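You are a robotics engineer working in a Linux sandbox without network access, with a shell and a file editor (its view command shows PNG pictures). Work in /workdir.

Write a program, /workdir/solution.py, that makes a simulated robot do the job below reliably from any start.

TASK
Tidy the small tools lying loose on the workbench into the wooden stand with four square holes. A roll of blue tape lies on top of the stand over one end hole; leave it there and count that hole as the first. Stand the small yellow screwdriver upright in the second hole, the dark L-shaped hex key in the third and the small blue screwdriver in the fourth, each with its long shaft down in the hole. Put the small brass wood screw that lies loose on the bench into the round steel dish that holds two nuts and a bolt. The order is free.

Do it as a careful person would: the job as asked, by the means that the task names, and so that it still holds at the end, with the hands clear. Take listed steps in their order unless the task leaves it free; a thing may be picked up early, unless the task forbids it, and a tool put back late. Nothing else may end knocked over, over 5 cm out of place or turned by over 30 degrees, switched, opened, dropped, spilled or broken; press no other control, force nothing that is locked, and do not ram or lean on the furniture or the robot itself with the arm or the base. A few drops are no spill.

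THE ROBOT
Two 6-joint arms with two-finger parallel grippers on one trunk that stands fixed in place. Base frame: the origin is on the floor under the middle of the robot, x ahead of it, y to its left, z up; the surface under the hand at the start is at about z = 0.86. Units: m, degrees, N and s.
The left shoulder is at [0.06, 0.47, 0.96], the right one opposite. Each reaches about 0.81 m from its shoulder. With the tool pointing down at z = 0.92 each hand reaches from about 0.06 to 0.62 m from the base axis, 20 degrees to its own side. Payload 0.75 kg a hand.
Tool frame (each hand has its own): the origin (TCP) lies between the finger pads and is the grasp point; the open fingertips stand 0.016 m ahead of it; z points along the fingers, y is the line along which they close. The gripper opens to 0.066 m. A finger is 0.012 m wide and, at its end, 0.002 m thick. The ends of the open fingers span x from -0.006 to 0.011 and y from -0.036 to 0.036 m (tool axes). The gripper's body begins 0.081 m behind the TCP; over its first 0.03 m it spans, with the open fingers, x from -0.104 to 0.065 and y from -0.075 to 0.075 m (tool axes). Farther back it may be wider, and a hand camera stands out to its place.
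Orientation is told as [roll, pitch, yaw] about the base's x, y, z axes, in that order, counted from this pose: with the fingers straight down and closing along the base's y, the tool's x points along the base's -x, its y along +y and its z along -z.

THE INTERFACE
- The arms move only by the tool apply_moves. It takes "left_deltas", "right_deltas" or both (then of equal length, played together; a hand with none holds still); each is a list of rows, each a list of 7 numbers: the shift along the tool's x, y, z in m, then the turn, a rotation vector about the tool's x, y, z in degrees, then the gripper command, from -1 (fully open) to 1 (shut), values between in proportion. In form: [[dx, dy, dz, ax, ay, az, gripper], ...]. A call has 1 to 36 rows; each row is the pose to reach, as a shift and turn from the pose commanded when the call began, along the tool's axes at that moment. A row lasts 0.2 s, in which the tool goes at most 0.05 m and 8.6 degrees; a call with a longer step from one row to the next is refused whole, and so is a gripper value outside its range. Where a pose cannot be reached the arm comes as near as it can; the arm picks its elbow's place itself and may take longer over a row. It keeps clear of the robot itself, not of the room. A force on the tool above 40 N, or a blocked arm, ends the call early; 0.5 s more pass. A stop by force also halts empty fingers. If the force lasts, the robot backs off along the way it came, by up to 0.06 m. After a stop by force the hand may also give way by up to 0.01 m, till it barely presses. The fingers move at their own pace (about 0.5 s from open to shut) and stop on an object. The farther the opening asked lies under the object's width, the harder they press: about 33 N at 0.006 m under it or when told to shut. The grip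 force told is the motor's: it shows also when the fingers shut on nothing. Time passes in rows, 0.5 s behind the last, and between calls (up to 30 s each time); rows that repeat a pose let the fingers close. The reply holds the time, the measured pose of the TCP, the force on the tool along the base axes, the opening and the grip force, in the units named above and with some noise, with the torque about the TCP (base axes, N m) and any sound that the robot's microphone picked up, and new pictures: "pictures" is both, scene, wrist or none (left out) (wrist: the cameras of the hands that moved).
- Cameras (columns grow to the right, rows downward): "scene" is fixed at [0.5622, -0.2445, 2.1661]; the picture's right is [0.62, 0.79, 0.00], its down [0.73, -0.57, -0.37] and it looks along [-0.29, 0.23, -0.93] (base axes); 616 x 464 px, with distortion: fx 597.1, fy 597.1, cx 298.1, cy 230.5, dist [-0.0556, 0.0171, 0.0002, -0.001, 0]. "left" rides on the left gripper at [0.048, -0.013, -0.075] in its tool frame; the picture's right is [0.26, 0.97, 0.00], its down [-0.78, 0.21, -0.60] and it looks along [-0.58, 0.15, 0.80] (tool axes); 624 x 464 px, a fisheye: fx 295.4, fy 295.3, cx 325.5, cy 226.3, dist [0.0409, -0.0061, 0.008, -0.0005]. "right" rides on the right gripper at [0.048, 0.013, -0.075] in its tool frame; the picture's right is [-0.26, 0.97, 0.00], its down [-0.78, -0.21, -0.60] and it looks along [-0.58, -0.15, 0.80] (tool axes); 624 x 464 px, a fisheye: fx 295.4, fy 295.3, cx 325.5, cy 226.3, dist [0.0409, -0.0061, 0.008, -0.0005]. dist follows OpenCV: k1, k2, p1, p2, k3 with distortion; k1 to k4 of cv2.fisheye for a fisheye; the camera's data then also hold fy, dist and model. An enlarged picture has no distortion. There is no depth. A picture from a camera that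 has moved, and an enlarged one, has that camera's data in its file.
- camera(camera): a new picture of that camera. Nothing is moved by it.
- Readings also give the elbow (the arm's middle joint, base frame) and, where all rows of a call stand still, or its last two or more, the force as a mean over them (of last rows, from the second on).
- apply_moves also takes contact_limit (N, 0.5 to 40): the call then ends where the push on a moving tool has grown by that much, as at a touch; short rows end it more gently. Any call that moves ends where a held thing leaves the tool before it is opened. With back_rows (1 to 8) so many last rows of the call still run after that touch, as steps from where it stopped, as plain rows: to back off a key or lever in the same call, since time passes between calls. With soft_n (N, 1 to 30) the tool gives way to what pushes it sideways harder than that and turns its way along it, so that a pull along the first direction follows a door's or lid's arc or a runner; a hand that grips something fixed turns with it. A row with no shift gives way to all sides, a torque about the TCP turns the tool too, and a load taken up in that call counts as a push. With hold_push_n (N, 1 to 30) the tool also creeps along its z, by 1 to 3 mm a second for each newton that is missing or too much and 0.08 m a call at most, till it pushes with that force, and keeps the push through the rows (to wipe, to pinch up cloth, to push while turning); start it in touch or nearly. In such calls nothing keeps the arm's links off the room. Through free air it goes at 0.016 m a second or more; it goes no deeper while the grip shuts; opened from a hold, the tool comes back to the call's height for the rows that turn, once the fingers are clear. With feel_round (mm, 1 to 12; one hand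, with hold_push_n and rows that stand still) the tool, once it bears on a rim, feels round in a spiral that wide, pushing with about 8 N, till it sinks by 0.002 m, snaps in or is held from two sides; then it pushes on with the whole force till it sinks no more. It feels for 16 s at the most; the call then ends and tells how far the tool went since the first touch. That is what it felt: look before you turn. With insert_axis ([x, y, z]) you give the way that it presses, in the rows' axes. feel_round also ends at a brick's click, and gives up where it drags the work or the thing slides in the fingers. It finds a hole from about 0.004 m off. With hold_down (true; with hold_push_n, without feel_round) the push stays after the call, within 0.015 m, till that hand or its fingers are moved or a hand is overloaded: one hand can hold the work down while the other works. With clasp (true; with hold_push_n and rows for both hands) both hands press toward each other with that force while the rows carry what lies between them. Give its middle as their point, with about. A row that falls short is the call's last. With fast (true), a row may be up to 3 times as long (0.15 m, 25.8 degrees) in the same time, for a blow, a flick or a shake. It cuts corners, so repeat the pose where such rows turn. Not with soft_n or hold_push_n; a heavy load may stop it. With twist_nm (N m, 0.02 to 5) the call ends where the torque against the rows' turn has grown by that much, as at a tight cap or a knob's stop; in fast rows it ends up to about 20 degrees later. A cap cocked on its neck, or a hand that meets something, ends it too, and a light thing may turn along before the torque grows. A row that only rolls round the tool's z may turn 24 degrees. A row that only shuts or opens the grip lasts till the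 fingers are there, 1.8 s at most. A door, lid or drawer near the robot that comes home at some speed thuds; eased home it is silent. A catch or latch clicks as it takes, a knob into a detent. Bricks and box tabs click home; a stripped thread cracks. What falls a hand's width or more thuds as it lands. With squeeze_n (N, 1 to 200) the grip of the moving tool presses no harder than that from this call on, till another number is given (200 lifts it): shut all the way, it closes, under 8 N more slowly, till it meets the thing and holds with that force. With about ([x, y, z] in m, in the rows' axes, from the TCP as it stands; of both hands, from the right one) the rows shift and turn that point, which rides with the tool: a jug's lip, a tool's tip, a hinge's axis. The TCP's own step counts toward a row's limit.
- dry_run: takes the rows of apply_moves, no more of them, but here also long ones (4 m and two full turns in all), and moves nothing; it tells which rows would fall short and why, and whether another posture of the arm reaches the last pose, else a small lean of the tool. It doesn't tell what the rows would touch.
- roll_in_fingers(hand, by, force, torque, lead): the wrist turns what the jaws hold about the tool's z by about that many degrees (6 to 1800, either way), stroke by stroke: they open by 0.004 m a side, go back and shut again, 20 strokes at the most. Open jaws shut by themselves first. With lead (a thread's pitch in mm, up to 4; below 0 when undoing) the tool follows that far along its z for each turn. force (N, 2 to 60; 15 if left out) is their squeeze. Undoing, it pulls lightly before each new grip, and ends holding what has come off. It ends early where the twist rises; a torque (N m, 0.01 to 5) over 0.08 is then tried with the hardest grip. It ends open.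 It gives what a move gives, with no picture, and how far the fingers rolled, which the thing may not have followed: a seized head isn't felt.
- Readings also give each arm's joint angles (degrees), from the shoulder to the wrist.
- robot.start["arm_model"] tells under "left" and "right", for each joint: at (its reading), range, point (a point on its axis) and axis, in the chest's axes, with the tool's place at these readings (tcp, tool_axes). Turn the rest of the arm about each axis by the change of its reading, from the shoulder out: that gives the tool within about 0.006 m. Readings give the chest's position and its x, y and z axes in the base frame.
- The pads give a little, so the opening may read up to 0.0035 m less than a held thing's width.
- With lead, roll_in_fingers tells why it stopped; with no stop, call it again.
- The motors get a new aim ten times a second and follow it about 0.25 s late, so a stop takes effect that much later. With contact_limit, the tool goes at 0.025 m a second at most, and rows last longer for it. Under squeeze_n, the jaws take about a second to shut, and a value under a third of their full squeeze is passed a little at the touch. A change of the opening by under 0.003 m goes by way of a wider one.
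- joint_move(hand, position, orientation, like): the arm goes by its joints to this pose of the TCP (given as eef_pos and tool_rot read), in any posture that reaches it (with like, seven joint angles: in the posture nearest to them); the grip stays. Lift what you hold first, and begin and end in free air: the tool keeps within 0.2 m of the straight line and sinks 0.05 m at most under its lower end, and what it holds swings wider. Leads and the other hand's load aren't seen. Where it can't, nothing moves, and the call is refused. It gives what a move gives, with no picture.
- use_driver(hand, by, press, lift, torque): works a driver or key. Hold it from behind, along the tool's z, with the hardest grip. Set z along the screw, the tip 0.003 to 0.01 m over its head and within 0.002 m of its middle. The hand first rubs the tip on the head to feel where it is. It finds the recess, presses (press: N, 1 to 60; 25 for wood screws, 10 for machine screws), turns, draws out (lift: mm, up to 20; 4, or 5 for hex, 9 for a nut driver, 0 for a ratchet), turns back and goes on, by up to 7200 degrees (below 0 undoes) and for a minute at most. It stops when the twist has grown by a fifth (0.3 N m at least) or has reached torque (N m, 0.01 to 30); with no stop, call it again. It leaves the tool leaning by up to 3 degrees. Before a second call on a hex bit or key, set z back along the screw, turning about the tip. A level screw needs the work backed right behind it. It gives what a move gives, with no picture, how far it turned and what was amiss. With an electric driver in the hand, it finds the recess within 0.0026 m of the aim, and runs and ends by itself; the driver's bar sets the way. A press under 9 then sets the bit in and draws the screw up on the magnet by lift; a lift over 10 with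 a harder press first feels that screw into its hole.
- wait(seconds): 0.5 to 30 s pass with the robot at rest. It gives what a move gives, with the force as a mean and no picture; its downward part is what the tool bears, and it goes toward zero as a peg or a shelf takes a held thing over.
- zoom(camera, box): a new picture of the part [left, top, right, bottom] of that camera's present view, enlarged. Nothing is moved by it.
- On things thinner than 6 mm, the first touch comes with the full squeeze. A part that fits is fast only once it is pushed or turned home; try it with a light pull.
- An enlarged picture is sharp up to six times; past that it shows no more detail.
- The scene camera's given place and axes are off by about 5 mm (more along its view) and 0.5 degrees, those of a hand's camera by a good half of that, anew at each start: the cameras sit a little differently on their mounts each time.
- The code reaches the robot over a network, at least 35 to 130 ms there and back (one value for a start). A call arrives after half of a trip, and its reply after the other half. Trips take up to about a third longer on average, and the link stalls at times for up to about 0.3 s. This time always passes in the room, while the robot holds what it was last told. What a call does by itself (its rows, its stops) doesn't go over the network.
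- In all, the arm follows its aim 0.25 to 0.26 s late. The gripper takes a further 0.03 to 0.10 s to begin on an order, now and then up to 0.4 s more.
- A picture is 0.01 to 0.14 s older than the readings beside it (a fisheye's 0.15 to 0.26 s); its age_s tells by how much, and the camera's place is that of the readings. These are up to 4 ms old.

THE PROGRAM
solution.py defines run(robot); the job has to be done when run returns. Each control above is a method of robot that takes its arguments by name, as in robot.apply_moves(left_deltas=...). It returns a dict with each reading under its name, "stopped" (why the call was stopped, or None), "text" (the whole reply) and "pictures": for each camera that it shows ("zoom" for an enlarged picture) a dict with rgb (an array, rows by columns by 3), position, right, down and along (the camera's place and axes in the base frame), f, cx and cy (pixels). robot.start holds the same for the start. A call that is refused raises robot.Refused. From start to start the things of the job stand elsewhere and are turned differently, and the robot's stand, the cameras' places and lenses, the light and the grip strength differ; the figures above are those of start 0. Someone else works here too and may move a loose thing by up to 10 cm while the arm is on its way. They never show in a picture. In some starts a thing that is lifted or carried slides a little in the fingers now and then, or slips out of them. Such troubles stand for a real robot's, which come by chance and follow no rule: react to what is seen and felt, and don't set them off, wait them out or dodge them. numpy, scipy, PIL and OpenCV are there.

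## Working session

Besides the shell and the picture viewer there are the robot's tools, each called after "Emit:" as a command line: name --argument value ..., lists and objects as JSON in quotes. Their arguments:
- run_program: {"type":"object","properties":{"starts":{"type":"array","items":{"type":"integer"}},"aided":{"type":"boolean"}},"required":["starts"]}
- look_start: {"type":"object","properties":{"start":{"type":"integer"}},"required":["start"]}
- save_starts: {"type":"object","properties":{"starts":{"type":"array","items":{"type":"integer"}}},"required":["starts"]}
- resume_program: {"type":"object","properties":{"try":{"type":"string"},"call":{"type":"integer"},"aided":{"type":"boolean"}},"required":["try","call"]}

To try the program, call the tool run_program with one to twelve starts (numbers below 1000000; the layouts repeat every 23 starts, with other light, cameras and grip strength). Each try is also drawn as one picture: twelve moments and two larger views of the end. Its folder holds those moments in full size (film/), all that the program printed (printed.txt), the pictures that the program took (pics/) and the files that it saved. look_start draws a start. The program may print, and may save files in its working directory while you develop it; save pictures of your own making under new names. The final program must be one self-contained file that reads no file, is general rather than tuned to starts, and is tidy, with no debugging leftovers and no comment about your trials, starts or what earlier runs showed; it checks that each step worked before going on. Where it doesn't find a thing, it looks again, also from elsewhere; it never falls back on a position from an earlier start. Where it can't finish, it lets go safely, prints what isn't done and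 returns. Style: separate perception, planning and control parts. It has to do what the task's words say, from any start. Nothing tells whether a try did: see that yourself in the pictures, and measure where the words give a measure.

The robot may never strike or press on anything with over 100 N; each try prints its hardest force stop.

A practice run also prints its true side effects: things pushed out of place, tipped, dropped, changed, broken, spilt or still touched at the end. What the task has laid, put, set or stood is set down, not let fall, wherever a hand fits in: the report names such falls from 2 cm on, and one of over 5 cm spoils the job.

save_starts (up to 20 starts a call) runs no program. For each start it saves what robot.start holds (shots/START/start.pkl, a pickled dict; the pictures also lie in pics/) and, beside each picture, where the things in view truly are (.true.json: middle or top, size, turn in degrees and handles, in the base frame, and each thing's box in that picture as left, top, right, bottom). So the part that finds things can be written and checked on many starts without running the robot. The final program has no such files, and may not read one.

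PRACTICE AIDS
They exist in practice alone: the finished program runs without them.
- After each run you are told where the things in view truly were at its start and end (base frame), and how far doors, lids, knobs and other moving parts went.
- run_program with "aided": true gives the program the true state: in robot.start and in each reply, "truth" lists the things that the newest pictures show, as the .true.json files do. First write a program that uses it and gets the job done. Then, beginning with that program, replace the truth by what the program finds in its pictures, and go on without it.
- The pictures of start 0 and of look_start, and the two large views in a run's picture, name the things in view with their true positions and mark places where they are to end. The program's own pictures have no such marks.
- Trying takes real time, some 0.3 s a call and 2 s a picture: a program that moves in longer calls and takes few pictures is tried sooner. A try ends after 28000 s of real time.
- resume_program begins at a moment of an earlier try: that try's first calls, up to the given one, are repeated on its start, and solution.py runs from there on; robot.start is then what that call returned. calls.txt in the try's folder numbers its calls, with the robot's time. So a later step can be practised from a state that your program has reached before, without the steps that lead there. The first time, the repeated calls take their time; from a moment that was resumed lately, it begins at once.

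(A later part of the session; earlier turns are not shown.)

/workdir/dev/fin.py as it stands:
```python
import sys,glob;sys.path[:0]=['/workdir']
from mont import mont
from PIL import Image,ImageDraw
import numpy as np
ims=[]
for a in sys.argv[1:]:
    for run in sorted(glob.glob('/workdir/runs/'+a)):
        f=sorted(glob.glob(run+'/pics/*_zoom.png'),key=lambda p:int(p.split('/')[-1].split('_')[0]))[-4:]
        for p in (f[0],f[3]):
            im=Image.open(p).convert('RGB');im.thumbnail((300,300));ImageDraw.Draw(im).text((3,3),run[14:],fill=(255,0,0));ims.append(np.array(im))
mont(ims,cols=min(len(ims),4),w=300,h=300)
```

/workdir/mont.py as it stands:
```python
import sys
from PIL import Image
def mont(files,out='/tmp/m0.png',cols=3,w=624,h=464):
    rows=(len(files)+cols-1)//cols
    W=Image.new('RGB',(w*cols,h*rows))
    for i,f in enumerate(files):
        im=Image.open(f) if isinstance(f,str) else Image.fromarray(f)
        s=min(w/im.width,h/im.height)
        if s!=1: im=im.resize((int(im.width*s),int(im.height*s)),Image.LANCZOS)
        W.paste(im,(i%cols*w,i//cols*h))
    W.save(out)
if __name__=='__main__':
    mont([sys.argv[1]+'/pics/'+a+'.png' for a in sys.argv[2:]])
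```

Emit:
run_program --starts '[148,149,150,151,152,153,154,155,156,157,159,181]'

```text
start 148: the program ran to its end; ended at 496 s after 298 calls; force stops 0; side effects: none; picture: runs/027_start148/film.png
truly, at the start (base frame, m): blue screwdriver middle [0.469, -0.304, 0.868], turned 88.0 degrees; fourth hole of the tool stand top [0.45, -0.076, 0.872], turned -90.0 degrees; stout hex key middle [0.353, 0.175, 0.863], turned 80.0 degrees; third hole of the tool stand top [0.45, -0.009, 0.872], turned -90.0 degrees; yellow screwdriver middle [0.293, 0.13, 0.87], turned 98.0 degrees; second hole of the tool stand top [0.45, 0.058, 0.872], turned -90.0 degrees; brass wood screw middle [0.478, 0.225, 0.863], turned -107.0 degrees; steel parts dish middle [0.335, 0.473, 0.881], turned -138.0 degrees; tool stand middle [0.45, 0.03, 0.905], turned -90.0 degrees; insulating tape middle [0.45, 0.125, 0.959], turned -90.0 degrees; nail middle [0.555, -0.13, 0.946], slid to 0.0 (shut 0.0, open 0.029); right screw middle [0.555, 0.015, 0.909], turned to 0.0 degrees (shut -1080.0, open 0.0); left screw middle [0.555, 0.095, 0.917], turned to -1080.0 degrees (shut -1080.0, open 0.0); pine block middle [0.555, -0.185, 0.895], turned -90.0 degrees; beech block with a brass plate middle [0.555, 0.055, 0.883], turned -90.0 degrees; bolt middle [0.35, 0.457, 0.883], turned -138.0 degrees
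truly, at the end (base frame, m): blue screwdriver middle [0.445, -0.075, 0.949], turned 5.0 degrees; fourth hole of the tool stand top [0.45, -0.076, 0.872], turned -90.0 degrees; stout hex key middle [0.456, -0.007, 0.919], turned -65.0 degrees; third hole of the tool stand top [0.45, -0.009, 0.872], turned -90.0 degrees; yellow screwdriver middle [0.446, 0.059, 0.944], turned -1.0 degrees; brass wood screw middle [0.362, 0.497, 0.877], turned -20.0 degrees; steel parts dish middle [0.335, 0.473, 0.881], turned -138.0 degrees; vice jaw middle [0.252, -0.73, 0.93], slid to 0.0 (shut 0.0, open 0.08); vice screw bar middle [0.178, -0.73, 0.906], turned to 0.0 degrees (shut 0.0, open 200.0); big screwdriver middle [0.255, 0.692, 0.896], turned -172.0 degrees; split chisel handle middle [0.215, 0.721, 0.884], turned 6.0 degrees; oak chisel middle [0.288, 0.766, 0.901], turned 21.0 degrees; maroon screwdriver middle [0.276, 0.712, 0.889], turned -172.0 degrees; ash tool handle middle [0.163, 0.782, 0.896], turned -78.0 degrees; long chisel middle [0.298, 0.692, 0.887], turned 180.0 degrees; wide chisel middle [0.285, 0.746, 0.882], turned 178.0 degrees
truly, parts that move: nail slides from 0 (shut) to 29 (open) mm: 0 at the start, 0 to 0 on the way, 0 at the end; right screw turns from -1080 (shut) to 0 (open) degrees: 0 at the start, 0 to 0 on the way, 0 at the end; left screw turns from -1080 (shut) to 0 (open) degrees: -1080 at the start, -1080 to -1080 on the way, -1080 at the end; left screw thread slides from -8 (shut) to 0 (open) mm: -7.5 at the start, -7.5 to -7.5 on the way, -7.5 at the end; vice jaw slides from 0 (shut) to 80 (open) mm: 0 at the start, 0 to 0 on the way, 0 at the end; vice screw bar turns from 0 (shut) to 200 (open) degrees: 0 at the start, 0 to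 0 on the way, 0 at the end
Mishap: a move was stopped: stopped in row 10 (left hand): the held thing left the tool; the commanded pose is now the measured one.
Everything is put away.

start 149: the program ran to its end; ended at 501 s after 273 calls; force stops 0; side effects: none; picture: runs/027_start149/film.png
truly, at the start (base frame, m): blue screwdriver middle [0.29, -0.385, 0.868], turned -136.0 degrees; fourth hole of the tool stand top [0.4, -0.126, 0.872], turned -90.0 degrees; stout hex key middle [0.283, -0.082, 0.863], turned 161.0 degrees; third hole of the tool stand top [0.4, -0.059, 0.872], turned -90.0 degrees; yellow screwdriver middle [0.25, 0.09, 0.87], turned -58.0 degrees; brass wood screw middle [0.361, 0.176, 0.863], turned -16.0 degrees; steel parts dish middle [0.31, 0.313, 0.881], turned 71.0 degrees; insulating tape middle [0.4, 0.075, 0.959], turned -90.0 degrees; nail middle [0.505, -0.18, 0.946], slid to 0.0 (shut 0.0, open 0.029); tool stand middle [0.4, -0.02, 0.905], turned -90.0 degrees; pine block middle [0.505, -0.235, 0.895], turned -90.0 degrees; nut middle [0.323, 0.296, 0.878], turned 76.0 degrees; bolt middle [0.289, 0.32, 0.883], turned 71.0 degrees; right screw middle [0.505, -0.035, 0.909], turned to 0.0 degrees (shut -1080.0, open 0.0); left screw middle [0.505, 0.045, 0.917], turned to -1080.0 degrees (shut -1080.0, open 0.0); nut middle [0.33, 0.323, 0.878], turned 81.0 degrees
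truly, at the end (base frame, m): blue screwdriver middle [0.394, -0.126, 0.949], turned -3.0 degrees; fourth hole of the tool stand top [0.4, -0.126, 0.872], turned -90.0 degrees; stout hex key middle [0.409, -0.047, 0.919], turned -19.0 degrees; third hole of the tool stand top [0.4, -0.059, 0.872], turned -90.0 degrees; yellow screwdriver middle [0.396, 0.004, 0.943], turned 61.0 degrees; brass wood screw middle [0.312, 0.319, 0.877], turned 77.0 degrees; steel parts dish middle [0.31, 0.313, 0.881], turned 71.0 degrees; vice jaw middle [0.203, -0.78, 0.93], slid to 0.0 (shut 0.0, open 0.08); big screwdriver middle [0.205, 0.642, 0.896], turned -172.0 degrees; oak chisel middle [0.238, 0.716, 0.901], turned 21.0 degrees; orange pliers middle [0.261, 0.744, 0.899], turned -155.0 degrees; orange pliers handle middle [0.244, 0.744, 0.898], turned to 0.0 degrees (shut 0.0, open 28.0); rusty bolster middle [0.262, 0.776, 0.906], turned 179.0 degrees; long chisel middle [0.248, 0.642, 0.887], turned 180.0 degrees; tool tub middle [0.234, 0.75, 0.902], turned -90.0 degrees; wide chisel middle [0.235, 0.696, 0.882], turned 178.0 degrees
truly, parts that move: nail slides from 0 (shut) to 29 (open) mm: 0 at the start, 0 to 0 on the way, 0 at the end; right screw turns from -1080 (shut) to 0 (open) degrees: 0 at the start, 0 to 0 on the way, 0 at the end; left screw turns from -1080 (shut) to 0 (open) degrees: -1080 at the start, -1080 to -1080 on the way, -1080 at the end; vice jaw slides from 0 (shut) to 80 (open) mm: 0 at the start, 0 to 0 on the way, 0 at the end; orange pliers handle turns from 0 (shut) to 28 (open) degrees: 0 at the start, 0 to 0 on the way, 0 at the end; left screw thread slides from -8 (shut) to 0 (open) mm: -7.5 at the start, -7.5 to -7.5 on the way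, -7.5 at the end; vice screw bar turns from 0 (shut) to 200 (open) degrees: 0 at the start, 0 to 0 on the way, 0 at the end
Mishap: the hex key is not where it was seen.
Everything is put away.

start 150: the program ran to its end; ended at 566 s after 337 calls; force stops 0; side effects: none; picture: runs/027_start150/film.png
truly, at the start (base frame, m): blue screwdriver middle [0.372, -0.177, 0.868], turned 146.0 degrees; fourth hole of the tool stand top [0.45, -0.076, 0.872], turned -90.0 degrees; stout hex key middle [0.373, 0.154, 0.863], turned 70.0 degrees; third hole of the tool stand top [0.45, -0.009, 0.872], turned -90.0 degrees; yellow screwdriver middle [0.288, 0.199, 0.87], turned -64.0 degrees; second hole of the tool stand top [0.45, 0.058, 0.872], turned -90.0 degrees; brass wood screw middle [0.444, 0.288, 0.863], turned -105.0 degrees; steel parts dish middle [0.356, 0.448, 0.881], turned 123.0 degrees; tool stand middle [0.45, 0.03, 0.905], turned -90.0 degrees; insulating tape middle [0.45, 0.125, 0.959], turned -90.0 degrees; nail middle [0.555, -0.13, 0.946], slid to 0.0 (shut 0.0, open 0.029); right screw middle [0.555, 0.015, 0.909], turned to 0.0 degrees (shut -1080.0, open 0.0); left screw middle [0.555, 0.095, 0.917], turned to -1080.0 degrees (shut -1080.0, open 0.0); beech block with a brass plate middle [0.555, 0.055, 0.883], turned -90.0 degrees; bolt middle [0.337, 0.436, 0.883], turned 123.0 degrees; pine block middle [0.555, -0.185, 0.895], turned -90.0 degrees
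truly, at the end (base frame, m): blue screwdriver middle [0.444, -0.075, 0.949], turned -4.0 degrees; fourth hole of the tool stand top [0.45, -0.076, 0.872], turned -90.0 degrees; stout hex key middle [0.456, 0.005, 0.918], turned -6.0 degrees; third hole of the tool stand top [0.45, -0.009, 0.872], turned -90.0 degrees; yellow screwdriver middle [0.446, 0.058, 0.944], turned 20.0 degrees; brass wood screw middle [0.338, 0.471, 0.877], turned -61.0 degrees; steel parts dish middle [0.356, 0.448, 0.881], turned 123.0 degrees; vice jaw middle [0.253, -0.73, 0.93], slid to 0.0 (shut 0.0, open 0.08); vice screw bar middle [0.178, -0.73, 0.906], turned to 0.0 degrees (shut 0.0, open 200.0); big screwdriver middle [0.255, 0.692, 0.896], turned -172.0 degrees; oak chisel middle [0.288, 0.766, 0.901], turned 21.0 degrees; maroon screwdriver middle [0.276, 0.712, 0.889], turned -172.0 degrees; split chisel handle middle [0.215, 0.721, 0.884], turned 6.0 degrees; long chisel middle [0.298, 0.692, 0.887], turned 180.0 degrees; ash tool handle middle [0.163, 0.782, 0.896], turned -78.0 degrees; wide chisel middle [0.285, 0.746, 0.882], turned 178.0 degrees
truly, parts that move: nail slides from 0 (shut) to 29 (open) mm: 0 at the start, 0 to 0 on the way, 0 at the end; right screw turns from -1080 (shut) to 0 (open) degrees: 0 at the start, 0 to 0 on the way, 0 at the end; left screw turns from -1080 (shut) to 0 (open) degrees: -1080 at the start, -1080 to -1080 on the way, -1080 at the end; vice jaw slides from 0 (shut) to 80 (open) mm: 0 at the start, 0 to 0 on the way, 0 at the end; vice screw bar turns from 0 (shut) to 200 (open) degrees: 0 at the start, 0 to 0 on the way, 0 at the end; left screw thread slides from -8 (shut) to 0 (open) mm: -7.5 at the start, -7.5 to -7.5 on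 the way, -7.5 at the end
Everything is put away.

start 151: the program ran to its end; ended at 607 s after 351 calls; force stops 0; side effects: none; picture: runs/027_start151/film.png
truly, at the start (base frame, m): blue screwdriver middle [0.278, -0.233, 0.868], turned 84.0 degrees; fourth hole of the tool stand top [0.45, -0.026, 0.872], turned -90.0 degrees; stout hex key middle [0.316, 0.08, 0.863], turned 13.0 degrees; third hole of the tool stand top [0.45, 0.041, 0.872], turned -90.0 degrees; yellow screwdriver middle [0.298, 0.155, 0.87], turned -175.0 degrees; second hole of the tool stand top [0.45, 0.108, 0.872], turned -90.0 degrees; brass wood screw middle [0.471, 0.319, 0.863], turned 21.0 degrees; steel parts dish middle [0.354, 0.515, 0.881], turned 116.0 degrees; insulating tape middle [0.45, 0.175, 0.959], turned -90.0 degrees; tool stand middle [0.45, 0.08, 0.905], turned -90.0 degrees; nail middle [0.555, -0.08, 0.946], slid to 0.0 (shut 0.0, open 0.029); pine block middle [0.555, -0.135, 0.895], turned -90.0 degrees; right screw middle [0.555, 0.065, 0.909], turned to 0.0 degrees (shut -1080.0, open 0.0); left screw middle [0.555, 0.145, 0.917], turned to -1080.0 degrees (shut -1080.0, open 0.0); beech block with a brass plate middle [0.555, 0.105, 0.883], turned -90.0 degrees; bolt middle [0.334, 0.505, 0.883], turned 116.0 degrees
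truly, at the end (base frame, m): blue screwdriver middle [0.444, -0.027, 0.949], turned -6.0 degrees; stout hex key middle [0.457, 0.052, 0.918], turned -16.0 degrees; third hole of the tool stand top [0.45, 0.041, 0.872], turned -90.0 degrees; yellow screwdriver middle [0.446, 0.109, 0.944], turned 20.0 degrees; brass wood screw middle [0.337, 0.54, 0.877], turned -60.0 degrees; steel parts dish middle [0.354, 0.515, 0.881], turned 116.0 degrees; vice jaw middle [0.252, -0.68, 0.93], slid to 0.0 (shut 0.0, open 0.08); vice screw bar middle [0.178, -0.68, 0.906], turned to 0.0 degrees (shut 0.0, open 200.0); big screwdriver middle [0.255, 0.742, 0.896], turned -172.0 degrees; long chisel middle [0.298, 0.742, 0.887], turned 180.0 degrees; split chisel handle middle [0.215, 0.771, 0.884], turned 6.0 degrees; oak chisel middle [0.288, 0.816, 0.901], turned 21.0 degrees; wide chisel middle [0.285, 0.796, 0.882], turned 178.0 degrees; ash tool handle middle [0.163, 0.832, 0.896], turned -78.0 degrees; orange pliers middle [0.312, 0.844, 0.899], turned -155.0 degrees; orange pliers handle middle [0.294, 0.844, 0.898], turned to 0.0 degrees (shut 0.0, open 28.0)
truly, parts that move: nail slides from 0 (shut) to 29 (open) mm: 0 at the start, 0 to 0 on the way, 0 at the end; right screw turns from -1080 (shut) to 0 (open) degrees: 0 at the start, 0 to 0 on the way, 0 at the end; left screw turns from -1080 (shut) to 0 (open) degrees: -1080 at the start, -1080 to -1080 on the way, -1080 at the end; left screw thread slides from -8 (shut) to 0 (open) mm: -7.5 at the start, -7.5 to -7.5 on the way, -7.5 at the end; vice jaw slides from 0 (shut) to 80 (open) mm: 0 at the start, 0 to 0 on the way, 0 at the end; vice screw bar turns from 0 (shut) to 200 (open) degrees: 0 at the start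, 0 to 0 on the way, 0 at the end; orange pliers handle turns from 0 (shut) to 28 (open) degrees: 0 at the start, 0 to 0 on the way, 0 at the end
Everything is put away.

start 152: the program ran to its end; ended at 633 s after 364 calls; force stops 0; side effects: none; picture: runs/027_start152/film.png
truly, at the start (base frame, m): blue screwdriver middle [0.378, -0.267, 0.868], turned 85.0 degrees; fourth hole of the tool stand top [0.45, -0.126, 0.872], turned -90.0 degrees; stout hex key middle [0.335, -0.147, 0.863], turned -10.0 degrees; third hole of the tool stand top [0.45, -0.059, 0.872], turned -90.0 degrees; yellow screwdriver middle [0.315, 0.106, 0.87], turned 137.0 degrees; second hole of the tool stand top [0.45, 0.008, 0.872], turned -90.0 degrees; brass wood screw middle [0.324, 0.188, 0.863], turned 171.0 degrees; steel parts dish middle [0.347, 0.354, 0.881], turned 15.0 degrees; insulating tape middle [0.45, 0.075, 0.959], turned -90.0 degrees; tool stand middle [0.45, -0.02, 0.905], turned -90.0 degrees; nut middle [0.34, 0.334, 0.878], turned 20.0 degrees; nut middle [0.367, 0.343, 0.878], turned 25.0 degrees; bolt middle [0.341, 0.375, 0.883], turned 15.0 degrees; left screw middle [0.555, 0.045, 0.917], turned to -1080.0 degrees (shut -1080.0, open 0.0); right screw middle [0.555, -0.035, 0.909], turned to 0.0 degrees (shut -1080.0, open 0.0); oilstone middle [0.552, 0.28, 0.876], turned -90.0 degrees
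truly, at the end (base frame, m): blue screwdriver middle [0.445, -0.127, 0.949], turned -6.0 degrees; stout hex key middle [0.456, -0.057, 0.919], turned -62.0 degrees; third hole of the tool stand top [0.45, -0.059, 0.872], turned -90.0 degrees; yellow screwdriver middle [0.446, 0.009, 0.944], turned 3.0 degrees; second hole of the tool stand top [0.45, 0.008, 0.872], turned -90.0 degrees; brass wood screw middle [0.316, 0.344, 0.877], turned 120.0 degrees; steel parts dish middle [0.347, 0.354, 0.881], turned 15.0 degrees; vice jaw middle [0.253, -0.78, 0.93], slid to 0.0 (shut 0.0, open 0.08); big screwdriver middle [0.255, 0.642, 0.896], turned -172.0 degrees; oak chisel middle [0.288, 0.716, 0.901], turned 21.0 degrees; ash tool handle middle [0.163, 0.732, 0.896], turned -78.0 degrees; split chisel handle middle [0.215, 0.671, 0.884], turned 6.0 degrees; stubby screwdriver middle [0.191, 0.768, 0.886], turned 97.0 degrees; orange pliers middle [0.311, 0.744, 0.899], turned -155.0 degrees; vice screw bar middle [0.178, -0.78, 0.906], turned to 0.0 degrees (shut 0.0, open 200.0); orange pliers handle middle [0.294, 0.744, 0.898], turned to 0.0 degrees (shut 0.0, open 28.0)
truly, parts that move: left screw turns from -1080 (shut) to 0 (open) degrees: -1080 at the start, -1080 to -1080 on the way, -1080 at the end; right screw turns from -1080 (shut) to 0 (open) degrees: 0 at the start, 0 to 0 on the way, 0 at the end; nail slides from 0 (shut) to 29 (open) mm: 0 at the start, 0 to 0 on the way, 0 at the end; vice jaw slides from 0 (shut) to 80 (open) mm: 0 at the start, 0 to 0 on the way, 0 at the end; vice screw bar turns from 0 (shut) to 200 (open) degrees: 0 at the start, 0 to 0 on the way, 0 at the end; orange pliers handle turns from 0 (shut) to 28 (open) degrees: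 0 at the start, 0 to 0 on the way, 0 at the end
Mishap: the hex key is not where it was seen.
Everything is put away.

start 153: the program ran to its end; ended at 510 s after 308 calls; force stops 0; side effects: none; picture: runs/027_start153/film.png
truly, at the start (base frame, m): blue screwdriver middle [0.408, -0.279, 0.868], turned 100.0 degrees; stout hex key middle [0.294, -0.049, 0.863], turned 47.0 degrees; yellow screwdriver middle [0.283, 0.264, 0.87], turned -25.0 degrees; brass wood screw middle [0.312, 0.146, 0.863], turned 55.0 degrees; steel parts dish middle [0.295, 0.456, 0.881], turned -99.0 degrees; insulating tape middle [0.4, 0.075, 0.959], turned -90.0 degrees; tool stand middle [0.4, -0.02, 0.905], turned -90.0 degrees; right screw middle [0.505, -0.035, 0.909], turned to 0.0 degrees (shut -1080.0, open 0.0); nail middle [0.505, -0.18, 0.946], slid to 0.0 (shut 0.0, open 0.029); left screw middle [0.505, 0.045, 0.917], turned to -1080.0 degrees (shut -1080.0, open 0.0); beech block with a brass plate middle [0.505, 0.005, 0.883], turned -90.0 degrees; oilstone middle [0.502, 0.28, 0.876], turned -90.0 degrees; nut middle [0.277, 0.443, 0.878], turned -89.0 degrees; pine block middle [0.505, -0.235, 0.895], turned -90.0 degrees; bolt middle [0.317, 0.453, 0.883], turned -99.0 degrees; nut middle [0.279, 0.471, 0.878], turned -94.0 degrees
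truly, at the end (base frame, m): blue screwdriver middle [0.395, -0.127, 0.949], turned -7.0 degrees; stout hex key middle [0.406, -0.048, 0.917], turned 21.0 degrees; yellow screwdriver middle [0.396, 0.01, 0.944], turned 21.0 degrees; brass wood screw middle [0.296, 0.484, 0.877], turned -80.0 degrees; steel parts dish middle [0.295, 0.456, 0.881], turned -99.0 degrees; vice jaw middle [0.203, -0.78, 0.93], slid to 0.0 (shut 0.0, open 0.08); big screwdriver middle [0.205, 0.642, 0.896], turned -172.0 degrees; oak chisel middle [0.238, 0.716, 0.901], turned 21.0 degrees; maroon screwdriver middle [0.226, 0.662, 0.889], turned -172.0 degrees; orange pliers middle [0.261, 0.744, 0.899], turned -155.0 degrees; orange pliers handle middle [0.244, 0.744, 0.898], turned to 0.0 degrees (shut 0.0, open 28.0); rusty bolster middle [0.262, 0.776, 0.906], turned 179.0 degrees; long chisel middle [0.248, 0.642, 0.887], turned 180.0 degrees; tool tub middle [0.234, 0.75, 0.902], turned -90.0 degrees; wide chisel middle [0.235, 0.696, 0.882], turned 178.0 degrees; vice screw bar middle [0.128, -0.78, 0.906], turned to 0.0 degrees (shut 0.0, open 200.0)
truly, parts that move: right screw turns from -1080 (shut) to 0 (open) degrees: 0 at the start, 0 to 0 on the way, 0 at the end; nail slides from 0 (shut) to 29 (open) mm: 0 at the start, 0 to 0 on the way, 0 at the end; left screw turns from -1080 (shut) to 0 (open) degrees: -1080 at the start, -1080 to -1080 on the way, -1080 at the end; left screw thread slides from -8 (shut) to 0 (open) mm: -7.5 at the start, -7.5 to -7.5 on the way, -7.5 at the end; vice jaw slides from 0 (shut) to 80 (open) mm: 0 at the start, 0 to 0 on the way, 0 at the end; orange pliers handle turns from 0 (shut) to 28 (open) degrees: 0 at the start, 0 to 0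 on the way, 0 at the end; vice screw bar turns from 0 (shut) to 200 (open) degrees: 0 at the start, 0 to 0 on the way, 0 at the end
Everything is put away.

start 154: the program ran to its end; ended at 502 s after 287 calls; force stops 0; side effects: none; picture: runs/027_start154/film.png
truly, at the start (base frame, m): blue screwdriver middle [0.387, -0.246, 0.868], turned 121.0 degrees; fourth hole of the tool stand top [0.4, -0.126, 0.872], turned -90.0 degrees; stout hex key middle [0.3, -0.112, 0.863], turned 41.0 degrees; third hole of the tool stand top [0.4, -0.059, 0.872], turned -90.0 degrees; yellow screwdriver middle [0.244, 0.024, 0.87], turned 34.0 degrees; second hole of the tool stand top [0.4, 0.008, 0.872], turned -90.0 degrees; brass wood screw middle [0.303, 0.161, 0.863], turned 34.0 degrees; steel parts dish middle [0.338, 0.311, 0.881], turned 100.0 degrees; insulating tape middle [0.4, 0.075, 0.959], turned -90.0 degrees; tool stand middle [0.4, -0.02, 0.905], turned -90.0 degrees; nail middle [0.505, -0.18, 0.946], slid to 0.0 (shut 0.0, open 0.029); left screw middle [0.505, 0.045, 0.917], turned to -1080.0 degrees (shut -1080.0, open 0.0); right screw middle [0.505, -0.035, 0.909], turned to 0.0 degrees (shut -1080.0, open 0.0); bolt middle [0.316, 0.307, 0.883], turned 100.0 degrees; nut middle [0.358, 0.302, 0.878], turned 105.0 degrees; beech block with a brass plate middle [0.505, 0.005, 0.883], turned -90.0 degrees
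truly, at the end (base frame, m): blue screwdriver middle [0.394, -0.132, 0.949], turned 54.0 degrees; fourth hole of the tool stand top [0.4, -0.126, 0.872], turned -90.0 degrees; stout hex key middle [0.408, -0.058, 0.919], turned -61.0 degrees; third hole of the tool stand top [0.4, -0.059, 0.872], turned -90.0 degrees; yellow screwdriver middle [0.396, 0.01, 0.944], turned 15.0 degrees; second hole of the tool stand top [0.4, 0.008, 0.872], turned -90.0 degrees; brass wood screw middle [0.331, 0.347, 0.877], turned 80.0 degrees; steel parts dish middle [0.338, 0.311, 0.881], turned 100.0 degrees; vice jaw middle [0.202, -0.78, 0.93], slid to 0.0 (shut 0.0, open 0.08); rusty bolster middle [0.262, 0.776, 0.906], turned 179.0 degrees; tool tub middle [0.234, 0.75, 0.902], turned -90.0 degrees; vice screw bar middle [0.128, -0.78, 0.906], turned to 0.0 degrees (shut 0.0, open 200.0); grey bolster middle [0.35, 0.764, 0.914], turned -99.0 degrees; black screwdriver middle [0.271, 0.843, 0.899], turned 179.0 degrees; mortar lump middle [0.464, -0.586, 0.865], turned 10.0 degrees
truly, parts that move: nail slides from 0 (shut) to 29 (open) mm: 0 at the start, 0 to 0 on the way, 0 at the end; left screw turns from -1080 (shut) to 0 (open) degrees: -1080 at the start, -1080 to -1080 on the way, -1080 at the end; right screw turns from -1080 (shut) to 0 (open) degrees: 0 at the start, 0 to 0 on the way, 0 at the end; vice jaw slides from 0 (shut) to 80 (open) mm: 0 at the start, 0 to 0 on the way, 0 at the end; vice screw bar turns from 0 (shut) to 200 (open) degrees: 0 at the start, 0 to 0 on the way, 0 at the end; left screw thread slides from -8 (shut) to 0 (open) mm: -7.5 at the start, -7.5 to -7.5 on the way, -7.5 at the end
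Everything is put away.

start 155: the program ran to its end; ended at 488 s after 290 calls; force stops 0; side effects: none; picture: runs/027_start155/film.png
truly, at the start (base frame, m): blue screwdriver middle [0.431, -0.38, 0.868], turned -61.0 degrees; stout hex key middle [0.383, 0.108, 0.863], turned 3.0 degrees; yellow screwdriver middle [0.437, 0.266, 0.87], turned 7.0 degrees; steel parts dish middle [0.364, 0.419, 0.881], turned 150.0 degrees; tool stand middle [0.5, 0.03, 0.905], turned -90.0 degrees; insulating tape middle [0.5, 0.125, 0.959], turned -90.0 degrees; bolt middle [0.353, 0.4, 0.883], turned 150.0 degrees; nut middle [0.383, 0.429, 0.878], turned 155.0 degrees; nut middle [0.358, 0.441, 0.878], turned 160.0 degrees; nail middle [0.605, -0.13, 0.946], slid to 0.0 (shut 0.0, open 0.029); right screw middle [0.605, 0.015, 0.909], turned to 0.0 degrees (shut -1080.0, open 0.0); pine block middle [0.605, -0.185, 0.895], turned -90.0 degrees; left screw middle [0.605, 0.095, 0.917], turned to -1080.0 degrees (shut -1080.0, open 0.0); beech block with a brass plate middle [0.605, 0.055, 0.883], turned -90.0 degrees; oilstone middle [0.602, 0.33, 0.876], turned -90.0 degrees
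truly, at the end (base frame, m): blue screwdriver middle [0.494, -0.075, 0.949], turned 0.0 degrees; stout hex key middle [0.506, -0.007, 0.919], turned -63.0 degrees; yellow screwdriver middle [0.496, 0.058, 0.944], turned 1.0 degrees; brass wood screw middle [0.393, 0.403, 0.877], turned 160.0 degrees; steel parts dish middle [0.364, 0.419, 0.881], turned 150.0 degrees; vice jaw middle [0.303, -0.73, 0.93], slid to 0.0 (shut 0.0, open 0.08); vice screw bar middle [0.228, -0.73, 0.906], turned to 0.0 degrees (shut 0.0, open 200.0); big screwdriver middle [0.305, 0.692, 0.896], turned -172.0 degrees; ash tool handle middle [0.213, 0.782, 0.896], turned -78.0 degrees; split chisel handle middle [0.265, 0.721, 0.884], turned 6.0 degrees; maroon screwdriver middle [0.326, 0.712, 0.889], turned -172.0 degrees; long chisel middle [0.348, 0.692, 0.887], turned 180.0 degrees; wide chisel middle [0.335, 0.746, 0.882], turned 178.0 degrees; tool tub middle [0.334, 0.8, 0.902], turned -90.0 degrees; marking awl middle [0.369, 0.711, 0.875], turned -176.0 degrees; clear screwdriver middle [0.418, 0.722, 0.893], turned 172.0 degrees
truly, parts that move: nail slides from 0 (shut) to 29 (open) mm: 0 at the start, 0 to 0 on the way, 0 at the end; right screw turns from -1080 (shut) to 0 (open) degrees: 0 at the start, 0 to 0 on the way, 0 at the end; left screw turns from -1080 (shut) to 0 (open) degrees: -1080 at the start, -1080 to -1080 on the way, -1080 at the end; left screw thread slides from -8 (shut) to 0 (open) mm: -7.5 at the start, -7.5 to -7.5 on the way, -7.5 at the end; vice jaw slides from 0 (shut) to 80 (open) mm: 0 at the start, 0 to 0 on the way, 0 at the end; vice screw bar turns from 0 (shut) to 200 (open) degrees: 0 at the start, 0 to 0 on the way, 0 at the end
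Everything is put away.

start 156: the program ran to its end; ended at 455 s after 272 calls; force stops 0; side effects: none; picture: runs/027_start156/film.png
truly, at the start (base frame, m): blue screwdriver middle [0.356, -0.322, 0.868], turned 121.0 degrees; fourth hole of the tool stand top [0.45, -0.076, 0.872], turned -90.0 degrees; stout hex key middle [0.323, -0.038, 0.863], turned -113.0 degrees; third hole of the tool stand top [0.45, -0.009, 0.872], turned -90.0 degrees; yellow screwdriver middle [0.31, 0.083, 0.87], turned 4.0 degrees; second hole of the tool stand top [0.45, 0.058, 0.872], turned -90.0 degrees; brass wood screw middle [0.404, 0.28, 0.863], turned 15.0 degrees; steel parts dish middle [0.313, 0.401, 0.881], turned 91.0 degrees; insulating tape middle [0.45, 0.125, 0.959], turned -90.0 degrees; tool stand middle [0.45, 0.03, 0.905], turned -90.0 degrees; nut middle [0.331, 0.389, 0.878], turned 96.0 degrees; bolt middle [0.291, 0.401, 0.883], turned 91.0 degrees; nut middle [0.329, 0.417, 0.878], turned 101.0 degrees; left screw middle [0.555, 0.095, 0.917], turned to -1080.0 degrees (shut -1080.0, open 0.0); right screw middle [0.555, 0.015, 0.909], turned to 0.0 degrees (shut -1080.0, open 0.0); beech block with a brass plate middle [0.555, 0.055, 0.883], turned -90.0 degrees
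truly, at the end (base frame, m): blue screwdriver middle [0.444, -0.075, 0.949], turned -7.0 degrees; fourth hole of the tool stand top [0.45, -0.076, 0.872], turned -90.0 degrees; stout hex key middle [0.46, -0.008, 0.918], turned -65.0 degrees; third hole of the tool stand top [0.45, -0.009, 0.872], turned -90.0 degrees; yellow screwdriver middle [0.446, 0.059, 0.944], turned 1.0 degrees; brass wood screw middle [0.314, 0.431, 0.877], turned -100.0 degrees; steel parts dish middle [0.313, 0.401, 0.881], turned 91.0 degrees; vice jaw middle [0.252, -0.73, 0.93], slid to 0.0 (shut 0.0, open 0.08); big screwdriver middle [0.255, 0.692, 0.896], turned -172.0 degrees; vice screw bar middle [0.178, -0.73, 0.906], turned to 0.0 degrees (shut 0.0, open 200.0); oak chisel middle [0.288, 0.766, 0.901], turned 21.0 degrees; maroon screwdriver middle [0.276, 0.712, 0.889], turned -172.0 degrees; split chisel handle middle [0.215, 0.721, 0.884], turned 6.0 degrees; long chisel middle [0.298, 0.692, 0.887], turned 180.0 degrees; ash tool handle middle [0.163, 0.782, 0.896], turned -78.0 degrees; wide chisel middle [0.285, 0.746, 0.882], turned 178.0 degrees
truly, parts that move: left screw turns from -1080 (shut) to 0 (open) degrees: -1080 at the start, -1080 to -1080 on the way, -1080 at the end; right screw turns from -1080 (shut) to 0 (open) degrees: 0 at the start, 0 to 0 on the way, 0 at the end; nail slides from 0 (shut) to 29 (open) mm: 0 at the start, 0 to 0 on the way, 0 at the end; vice jaw slides from 0 (shut) to 80 (open) mm: 0 at the start, 0 to 0 on the way, 0 at the end; vice screw bar turns from 0 (shut) to 200 (open) degrees: 0 at the start, 0 to 0 on the way, 0 at the end; left screw thread slides from -8 (shut) to 0 (open) mm: -7.5 at the start, -7.5 to -7.5 on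 the way, -7.5 at the end
Mishap: the hex key is not where it was seen.
Everything is put away.

start 157: the program ran to its end; ended at 429 s after 247 calls; force stops 0; side effects: none; picture: runs/027_start157/film.png
truly, at the start (base frame, m): blue screwdriver middle [0.334, -0.146, 0.868], turned 32.0 degrees; fourth hole of the tool stand top [0.4, -0.026, 0.872], turned -90.0 degrees; stout hex key middle [0.321, 0.187, 0.863], turned 100.0 degrees; third hole of the tool stand top [0.4, 0.041, 0.872], turned -90.0 degrees; yellow screwdriver middle [0.283, 0.351, 0.87], turned -4.0 degrees; brass wood screw middle [0.398, 0.27, 0.863], turned 66.0 degrees; steel parts dish middle [0.284, 0.513, 0.881], turned -179.0 degrees; insulating tape middle [0.4, 0.175, 0.959], turned -90.0 degrees; bolt middle [0.284, 0.491, 0.883], turned -179.0 degrees; tool stand middle [0.4, 0.08, 0.905], turned -90.0 degrees; left screw middle [0.505, 0.145, 0.917], turned to -1080.0 degrees (shut -1080.0, open 0.0); left screw thread middle [0.505, 0.145, 0.91], slid to -0.0075 (shut -0.008, open 0.0); oilstone middle [0.502, 0.38, 0.876], turned -90.0 degrees; nut middle [0.296, 0.531, 0.878], turned -174.0 degrees; nut middle [0.268, 0.529, 0.878], turned -169.0 degrees; vice jaw middle [0.203, -0.68, 0.93], slid to 0.0 (shut 0.0, open 0.08)
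truly, at the end (base frame, m): blue screwdriver middle [0.394, -0.026, 0.949], turned 8.0 degrees; fourth hole of the tool stand top [0.4, -0.026, 0.872], turned -90.0 degrees; stout hex key middle [0.41, 0.036, 0.917], turned -68.0 degrees; yellow screwdriver middle [0.396, 0.112, 0.944], turned 14.0 degrees; brass wood screw middle [0.252, 0.507, 0.877], turned 0.0 degrees; steel parts dish middle [0.284, 0.513, 0.881], turned -179.0 degrees; vice jaw middle [0.203, -0.68, 0.93], slid to 0.0 (shut 0.0, open 0.08); big screwdriver middle [0.205, 0.742, 0.896], turned -172.0 degrees; vice screw bar middle [0.128, -0.68, 0.906], turned to 0.0 degrees (shut 0.0, open 200.0); long chisel middle [0.248, 0.742, 0.887], turned 180.0 degrees; oak chisel middle [0.238, 0.816, 0.901], turned 21.0 degrees; split chisel handle middle [0.165, 0.771, 0.884], turned 6.0 degrees; clear screwdriver middle [0.318, 0.772, 0.893], turned 172.0 degrees; wide chisel middle [0.235, 0.796, 0.882], turned 178.0 degrees; orange pliers middle [0.261, 0.844, 0.899], turned -155.0 degrees; orange pliers handle middle [0.244, 0.844, 0.898], turned to 0.0 degrees (shut 0.0, open 28.0)
truly, parts that move: left screw turns from -1080 (shut) to 0 (open) degrees: -1080 at the start, -1080 to -1080 on the way, -1080 at the end; left screw thread slides from -8 (shut) to 0 (open) mm: -7.5 at the start, -7.5 to -7.5 on the way, -7.5 at the end; vice jaw slides from 0 (shut) to 80 (open) mm: 0 at the start, 0 to 0 on the way, 0 at the end; right screw turns from -1080 (shut) to 0 (open) degrees: 0 at the start, 0 to 0 on the way, 0 at the end; nail slides from 0 (shut) to 29 (open) mm: 0 at the start, 0 to 0 on the way, 0 at the end; vice screw bar turns from 0 (shut) to 200 (open) degrees: 0 at the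 start, 0 to 0 on the way, 0 at the end; orange pliers handle turns from 0 (shut) to 28 (open) degrees: 0 at the start, 0 to 0 on the way, 0 at the end
Everything is put away.

start 159: the program ran to its end; ended at 543 s after 307 calls; force stops 0; side effects: none; picture: runs/027_start159/film.png
truly, at the start (base frame, m): blue screwdriver middle [0.306, -0.215, 0.868], turned 31.0 degrees; fourth hole of the tool stand top [0.45, -0.126, 0.872], turned -90.0 degrees; stout hex key middle [0.272, -0.071, 0.863], turned -76.0 degrees; third hole of the tool stand top [0.45, -0.059, 0.872], turned -90.0 degrees; yellow screwdriver middle [0.303, 0.078, 0.87], turned 146.0 degrees; second hole of the tool stand top [0.45, 0.008, 0.872], turned -90.0 degrees; brass wood screw middle [0.469, 0.222, 0.863], turned 63.0 degrees; steel parts dish middle [0.355, 0.424, 0.881], turned -49.0 degrees; tool stand middle [0.45, -0.02, 0.905], turned -90.0 degrees; insulating tape middle [0.45, 0.075, 0.959], turned -90.0 degrees; nail middle [0.555, -0.18, 0.946], slid to 0.0 (shut 0.0, open 0.029); right screw middle [0.555, -0.035, 0.909], turned to 0.0 degrees (shut -1080.0, open 0.0); left screw middle [0.555, 0.045, 0.917], turned to -1080.0 degrees (shut -1080.0, open 0.0); beech block with a brass plate middle [0.555, 0.005, 0.883], turned -90.0 degrees; pine block middle [0.555, -0.235, 0.895], turned -90.0 degrees; nut middle [0.354, 0.401, 0.878], turned -39.0 degrees
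truly, at the end (base frame, m): blue screwdriver middle [0.444, -0.126, 0.949], turned -2.0 degrees; fourth hole of the tool stand top [0.45, -0.126, 0.872], turned -90.0 degrees; stout hex key middle [0.455, -0.057, 0.919], turned -63.0 degrees; third hole of the tool stand top [0.45, -0.059, 0.872], turned -90.0 degrees; yellow screwdriver middle [0.446, 0.007, 0.944], turned 3.0 degrees; brass wood screw middle [0.356, 0.429, 0.877], turned 140.0 degrees; steel parts dish middle [0.355, 0.424, 0.881], turned -49.0 degrees; vice jaw middle [0.253, -0.78, 0.93], slid to 0.0 (shut 0.0, open 0.08); big screwdriver middle [0.255, 0.642, 0.896], turned -172.0 degrees; oak chisel middle [0.288, 0.716, 0.901], turned 21.0 degrees; ash tool handle middle [0.163, 0.732, 0.896], turned -78.0 degrees; vice screw bar middle [0.178, -0.78, 0.906], turned to 0.0 degrees (shut 0.0, open 200.0); stubby screwdriver middle [0.191, 0.768, 0.886], turned 97.0 degrees; split chisel handle middle [0.215, 0.671, 0.884], turned 6.0 degrees; orange pliers middle [0.311, 0.744, 0.899], turned -155.0 degrees; maroon screwdriver middle [0.276, 0.662, 0.889], turned -172.0 degrees
truly, parts that move: nail slides from 0 (shut) to 29 (open) mm: 0 at the start, 0 to 0 on the way, 0 at the end; right screw turns from -1080 (shut) to 0 (open) degrees: 0 at the start, 0 to 0 on the way, 0 at the end; left screw turns from -1080 (shut) to 0 (open) degrees: -1080 at the start, -1080 to -1080 on the way, -1080 at the end; left screw thread slides from -8 (shut) to 0 (open) mm: -7.5 at the start, -7.5 to -7.5 on the way, -7.5 at the end; vice jaw slides from 0 (shut) to 80 (open) mm: 0 at the start, 0 to 0 on the way, 0 at the end; vice screw bar turns from 0 (shut) to 200 (open) degrees: 0 at the start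, 0 to 0 on the way, 0 at the end; orange pliers handle turns from 0 (shut) to 28 (open) degrees: 0 at the start, 0 to 0 on the way, 0 at the end
Everything is put away.

start 181: the program ran to its end; ended at 521 s after 303 calls; force stops 0; side effects: none; picture: runs/027_start181/film.png
truly, at the start (base frame, m): blue screwdriver middle [0.342, -0.241, 0.868], turned 47.0 degrees; fourth hole of the tool stand top [0.4, -0.076, 0.872], turned -90.0 degrees; stout hex key middle [0.269, -0.085, 0.863], turned 4.0 degrees; third hole of the tool stand top [0.4, -0.009, 0.872], turned -90.0 degrees; yellow screwdriver middle [0.233, 0.164, 0.87], turned 74.0 degrees; second hole of the tool stand top [0.4, 0.058, 0.872], turned -90.0 degrees; brass wood screw middle [0.335, 0.3, 0.863], turned -103.0 degrees; steel parts dish middle [0.291, 0.435, 0.881], turned 71.0 degrees; insulating tape middle [0.4, 0.125, 0.959], turned -90.0 degrees; tool stand middle [0.4, 0.03, 0.905], turned -90.0 degrees; nail middle [0.505, -0.13, 0.946], slid to 0.0 (shut 0.0, open 0.029); right screw middle [0.505, 0.015, 0.909], turned to 0.0 degrees (shut -1080.0, open 0.0); pine block middle [0.505, -0.185, 0.895], turned -90.0 degrees; left screw middle [0.505, 0.095, 0.917], turned to -1080.0 degrees (shut -1080.0, open 0.0); beech block with a brass plate middle [0.505, 0.055, 0.883], turned -90.0 degrees; nut middle [0.304, 0.418, 0.878], turned 76.0 degrees
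truly, at the end (base frame, m): blue screwdriver middle [0.394, -0.077, 0.949], turned -9.0 degrees; fourth hole of the tool stand top [0.4, -0.076, 0.872], turned -90.0 degrees; third hole of the tool stand top [0.4, -0.009, 0.872], turned -90.0 degrees; yellow screwdriver middle [0.396, 0.055, 0.944], turned 5.0 degrees; second hole of the tool stand top [0.4, 0.058, 0.872], turned -90.0 degrees; brass wood screw middle [0.285, 0.404, 0.877], turned 81.0 degrees; steel parts dish middle [0.291, 0.435, 0.881], turned 71.0 degrees; vice jaw middle [0.203, -0.73, 0.93], slid to 0.0 (shut 0.0, open 0.08); big screwdriver middle [0.205, 0.692, 0.896], turned -172.0 degrees; oak chisel middle [0.238, 0.766, 0.901], turned 21.0 degrees; maroon screwdriver middle [0.226, 0.712, 0.889], turned -172.0 degrees; long chisel middle [0.248, 0.692, 0.887], turned 180.0 degrees; vice screw bar middle [0.128, -0.73, 0.906], turned to 0.0 degrees (shut 0.0, open 200.0); orange pliers middle [0.261, 0.794, 0.899], turned -155.0 degrees; split chisel handle middle [0.165, 0.721, 0.884], turned 6.0 degrees; orange pliers handle middle [0.244, 0.794, 0.898], turned to 0.0 degrees (shut 0.0, open 28.0)
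truly, parts that move: nail slides from 0 (shut) to 29 (open) mm: 0 at the start, 0 to 0 on the way, 0 at the end; right screw turns from -1080 (shut) to 0 (open) degrees: 0 at the start, 0 to 0 on the way, 0 at the end; left screw turns from -1080 (shut) to 0 (open) degrees: -1080 at the start, -1080 to -1080 on the way, -1080 at the end; left screw thread slides from -8 (shut) to 0 (open) mm: -7.5 at the start, -7.5 to -7.5 on the way, -7.5 at the end; vice jaw slides from 0 (shut) to 80 (open) mm: 0 at the start, 0 to 0 on the way, 0 at the end; vice screw bar turns from 0 (shut) to 200 (open) degrees: 0 at the start, 0 to 0 on the way, 0 at the end; orange pliers handle turns from 0 (shut) to 28 (open) degrees: 0 at the start, 0 to 0 on the way, 0 at the end
Everything is put away.
```

```bash
cd /workdir && python dev/fin.py '027*' && cp /tmp/m0.png /tmp/ends.png && python - <<'EOF'
import sys,glob;sys.path[:0]=['/workdir']
from mont import mont
from PIL import Image
import numpy as np
f=sorted(glob.glob('/workdir/runs/027_start181/pics/*_zoom.png'),key=lambda p:int(p.split('/')[-1].split('_')[0]))[-4:]
g=sorted(glob.glob('/workdir/runs/027_start181/film/*.png'))[-1]
mont([np.array(Image.open(p).convert('RGB')) for p in (f[0],g)],cols=2,w=620,h=465)
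EOF
for r in 027_start148 024_start193; do echo $r; awk '{printf "%s:%s%s ", $1,$2,substr($4,1,1)}' runs/$r/calls.txt | tr ' ' '\n' | tail -75 | tr '\n' ' '; echo; done
```

```text
027_start148
224:393.1a 225:393.1z 226:396.2a 227:396.2z 228:399.7a 229:401.9a 230:403.3a 231:404.7a 232:406.1a 233:408.1a 234:410.5a 235:412.1a 236:414.1a 237:416.7a 238:421.5a 239:425.7a 240:427.7a 241:433.2a 242:435.2a 243:435.3z 244:435.4z 245:435.4z 246:435.5z 247:435.6z 248:435.7z 249:435.8z 250:435.9z 251:436.0z 252:436.1z 253:437.3z 254:437.4z 255:437.5z 256:440.4z 257:445.2a 258:448.6a 259:450.0a 260:450.1c 261:452.2a 262:452.2c 263:454.4a 264:455.7a 265:457.1a 266:458.5a 267:459.9a 268:461.3a 269:462.7a 270:464.1a 271:465.7a 272:468.3a 273:473.2a 274:473.3c 275:475.6a 276:477.6a 277:479.6a 278:481.0a 279:482.4a 280:483.8a 281:485.4a 282:487.0a 283:489.6a 284:493.7a 285:493.8z 286:493.9z 287:494.0z 288:494.1z 289:494.2z 290:494.3z 291:494.4z 292:494.4z 293:494.5z 294:494.6z 295:495.7z 296:495.8z 297:495.9z 298:496.0z 
024_start193
223:393.3a 224:393.4z 225:396.6a 226:398.8a 227:400.2a 228:401.5a 229:402.9a 230:404.9a 231:406.4a 232:408.0a 233:410.0a 234:412.6a 235:417.6a 236:420.2a 237:425.2a 238:429.5a 239:430.9a 240:430.9z 241:431.0z 242:431.1z 243:431.1z 244:431.2z 245:431.3z 246:431.3z 247:431.4z 248:431.4z 249:431.5z 250:432.7z 251:432.8z 252:432.9z 253:435.6z 254:442.9a 255:444.9a 256:446.3a 257:446.3c 258:448.6a 259:450.0a 260:450.0c 261:452.1a 262:453.4a 263:454.8a 264:456.2a 265:457.5a 266:458.9a 267:460.4a 268:463.2a 269:468.1a 270:469.9a 271:469.9c 272:472.2a 273:474.2a 274:476.2a 275:477.5a 276:478.9a 277:480.2a 278:481.6a 279:483.0a 280:484.5a 281:487.1a 282:492.0a 283:495.4a 284:495.4z 285:495.5z 286:495.6z 287:495.6z 288:495.7z 289:495.8z 290:495.9z 291:495.9z 292:496.0z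 293:496.0z 294:497.3z 295:497.4z 296:497.4z 297:497.5z 
```

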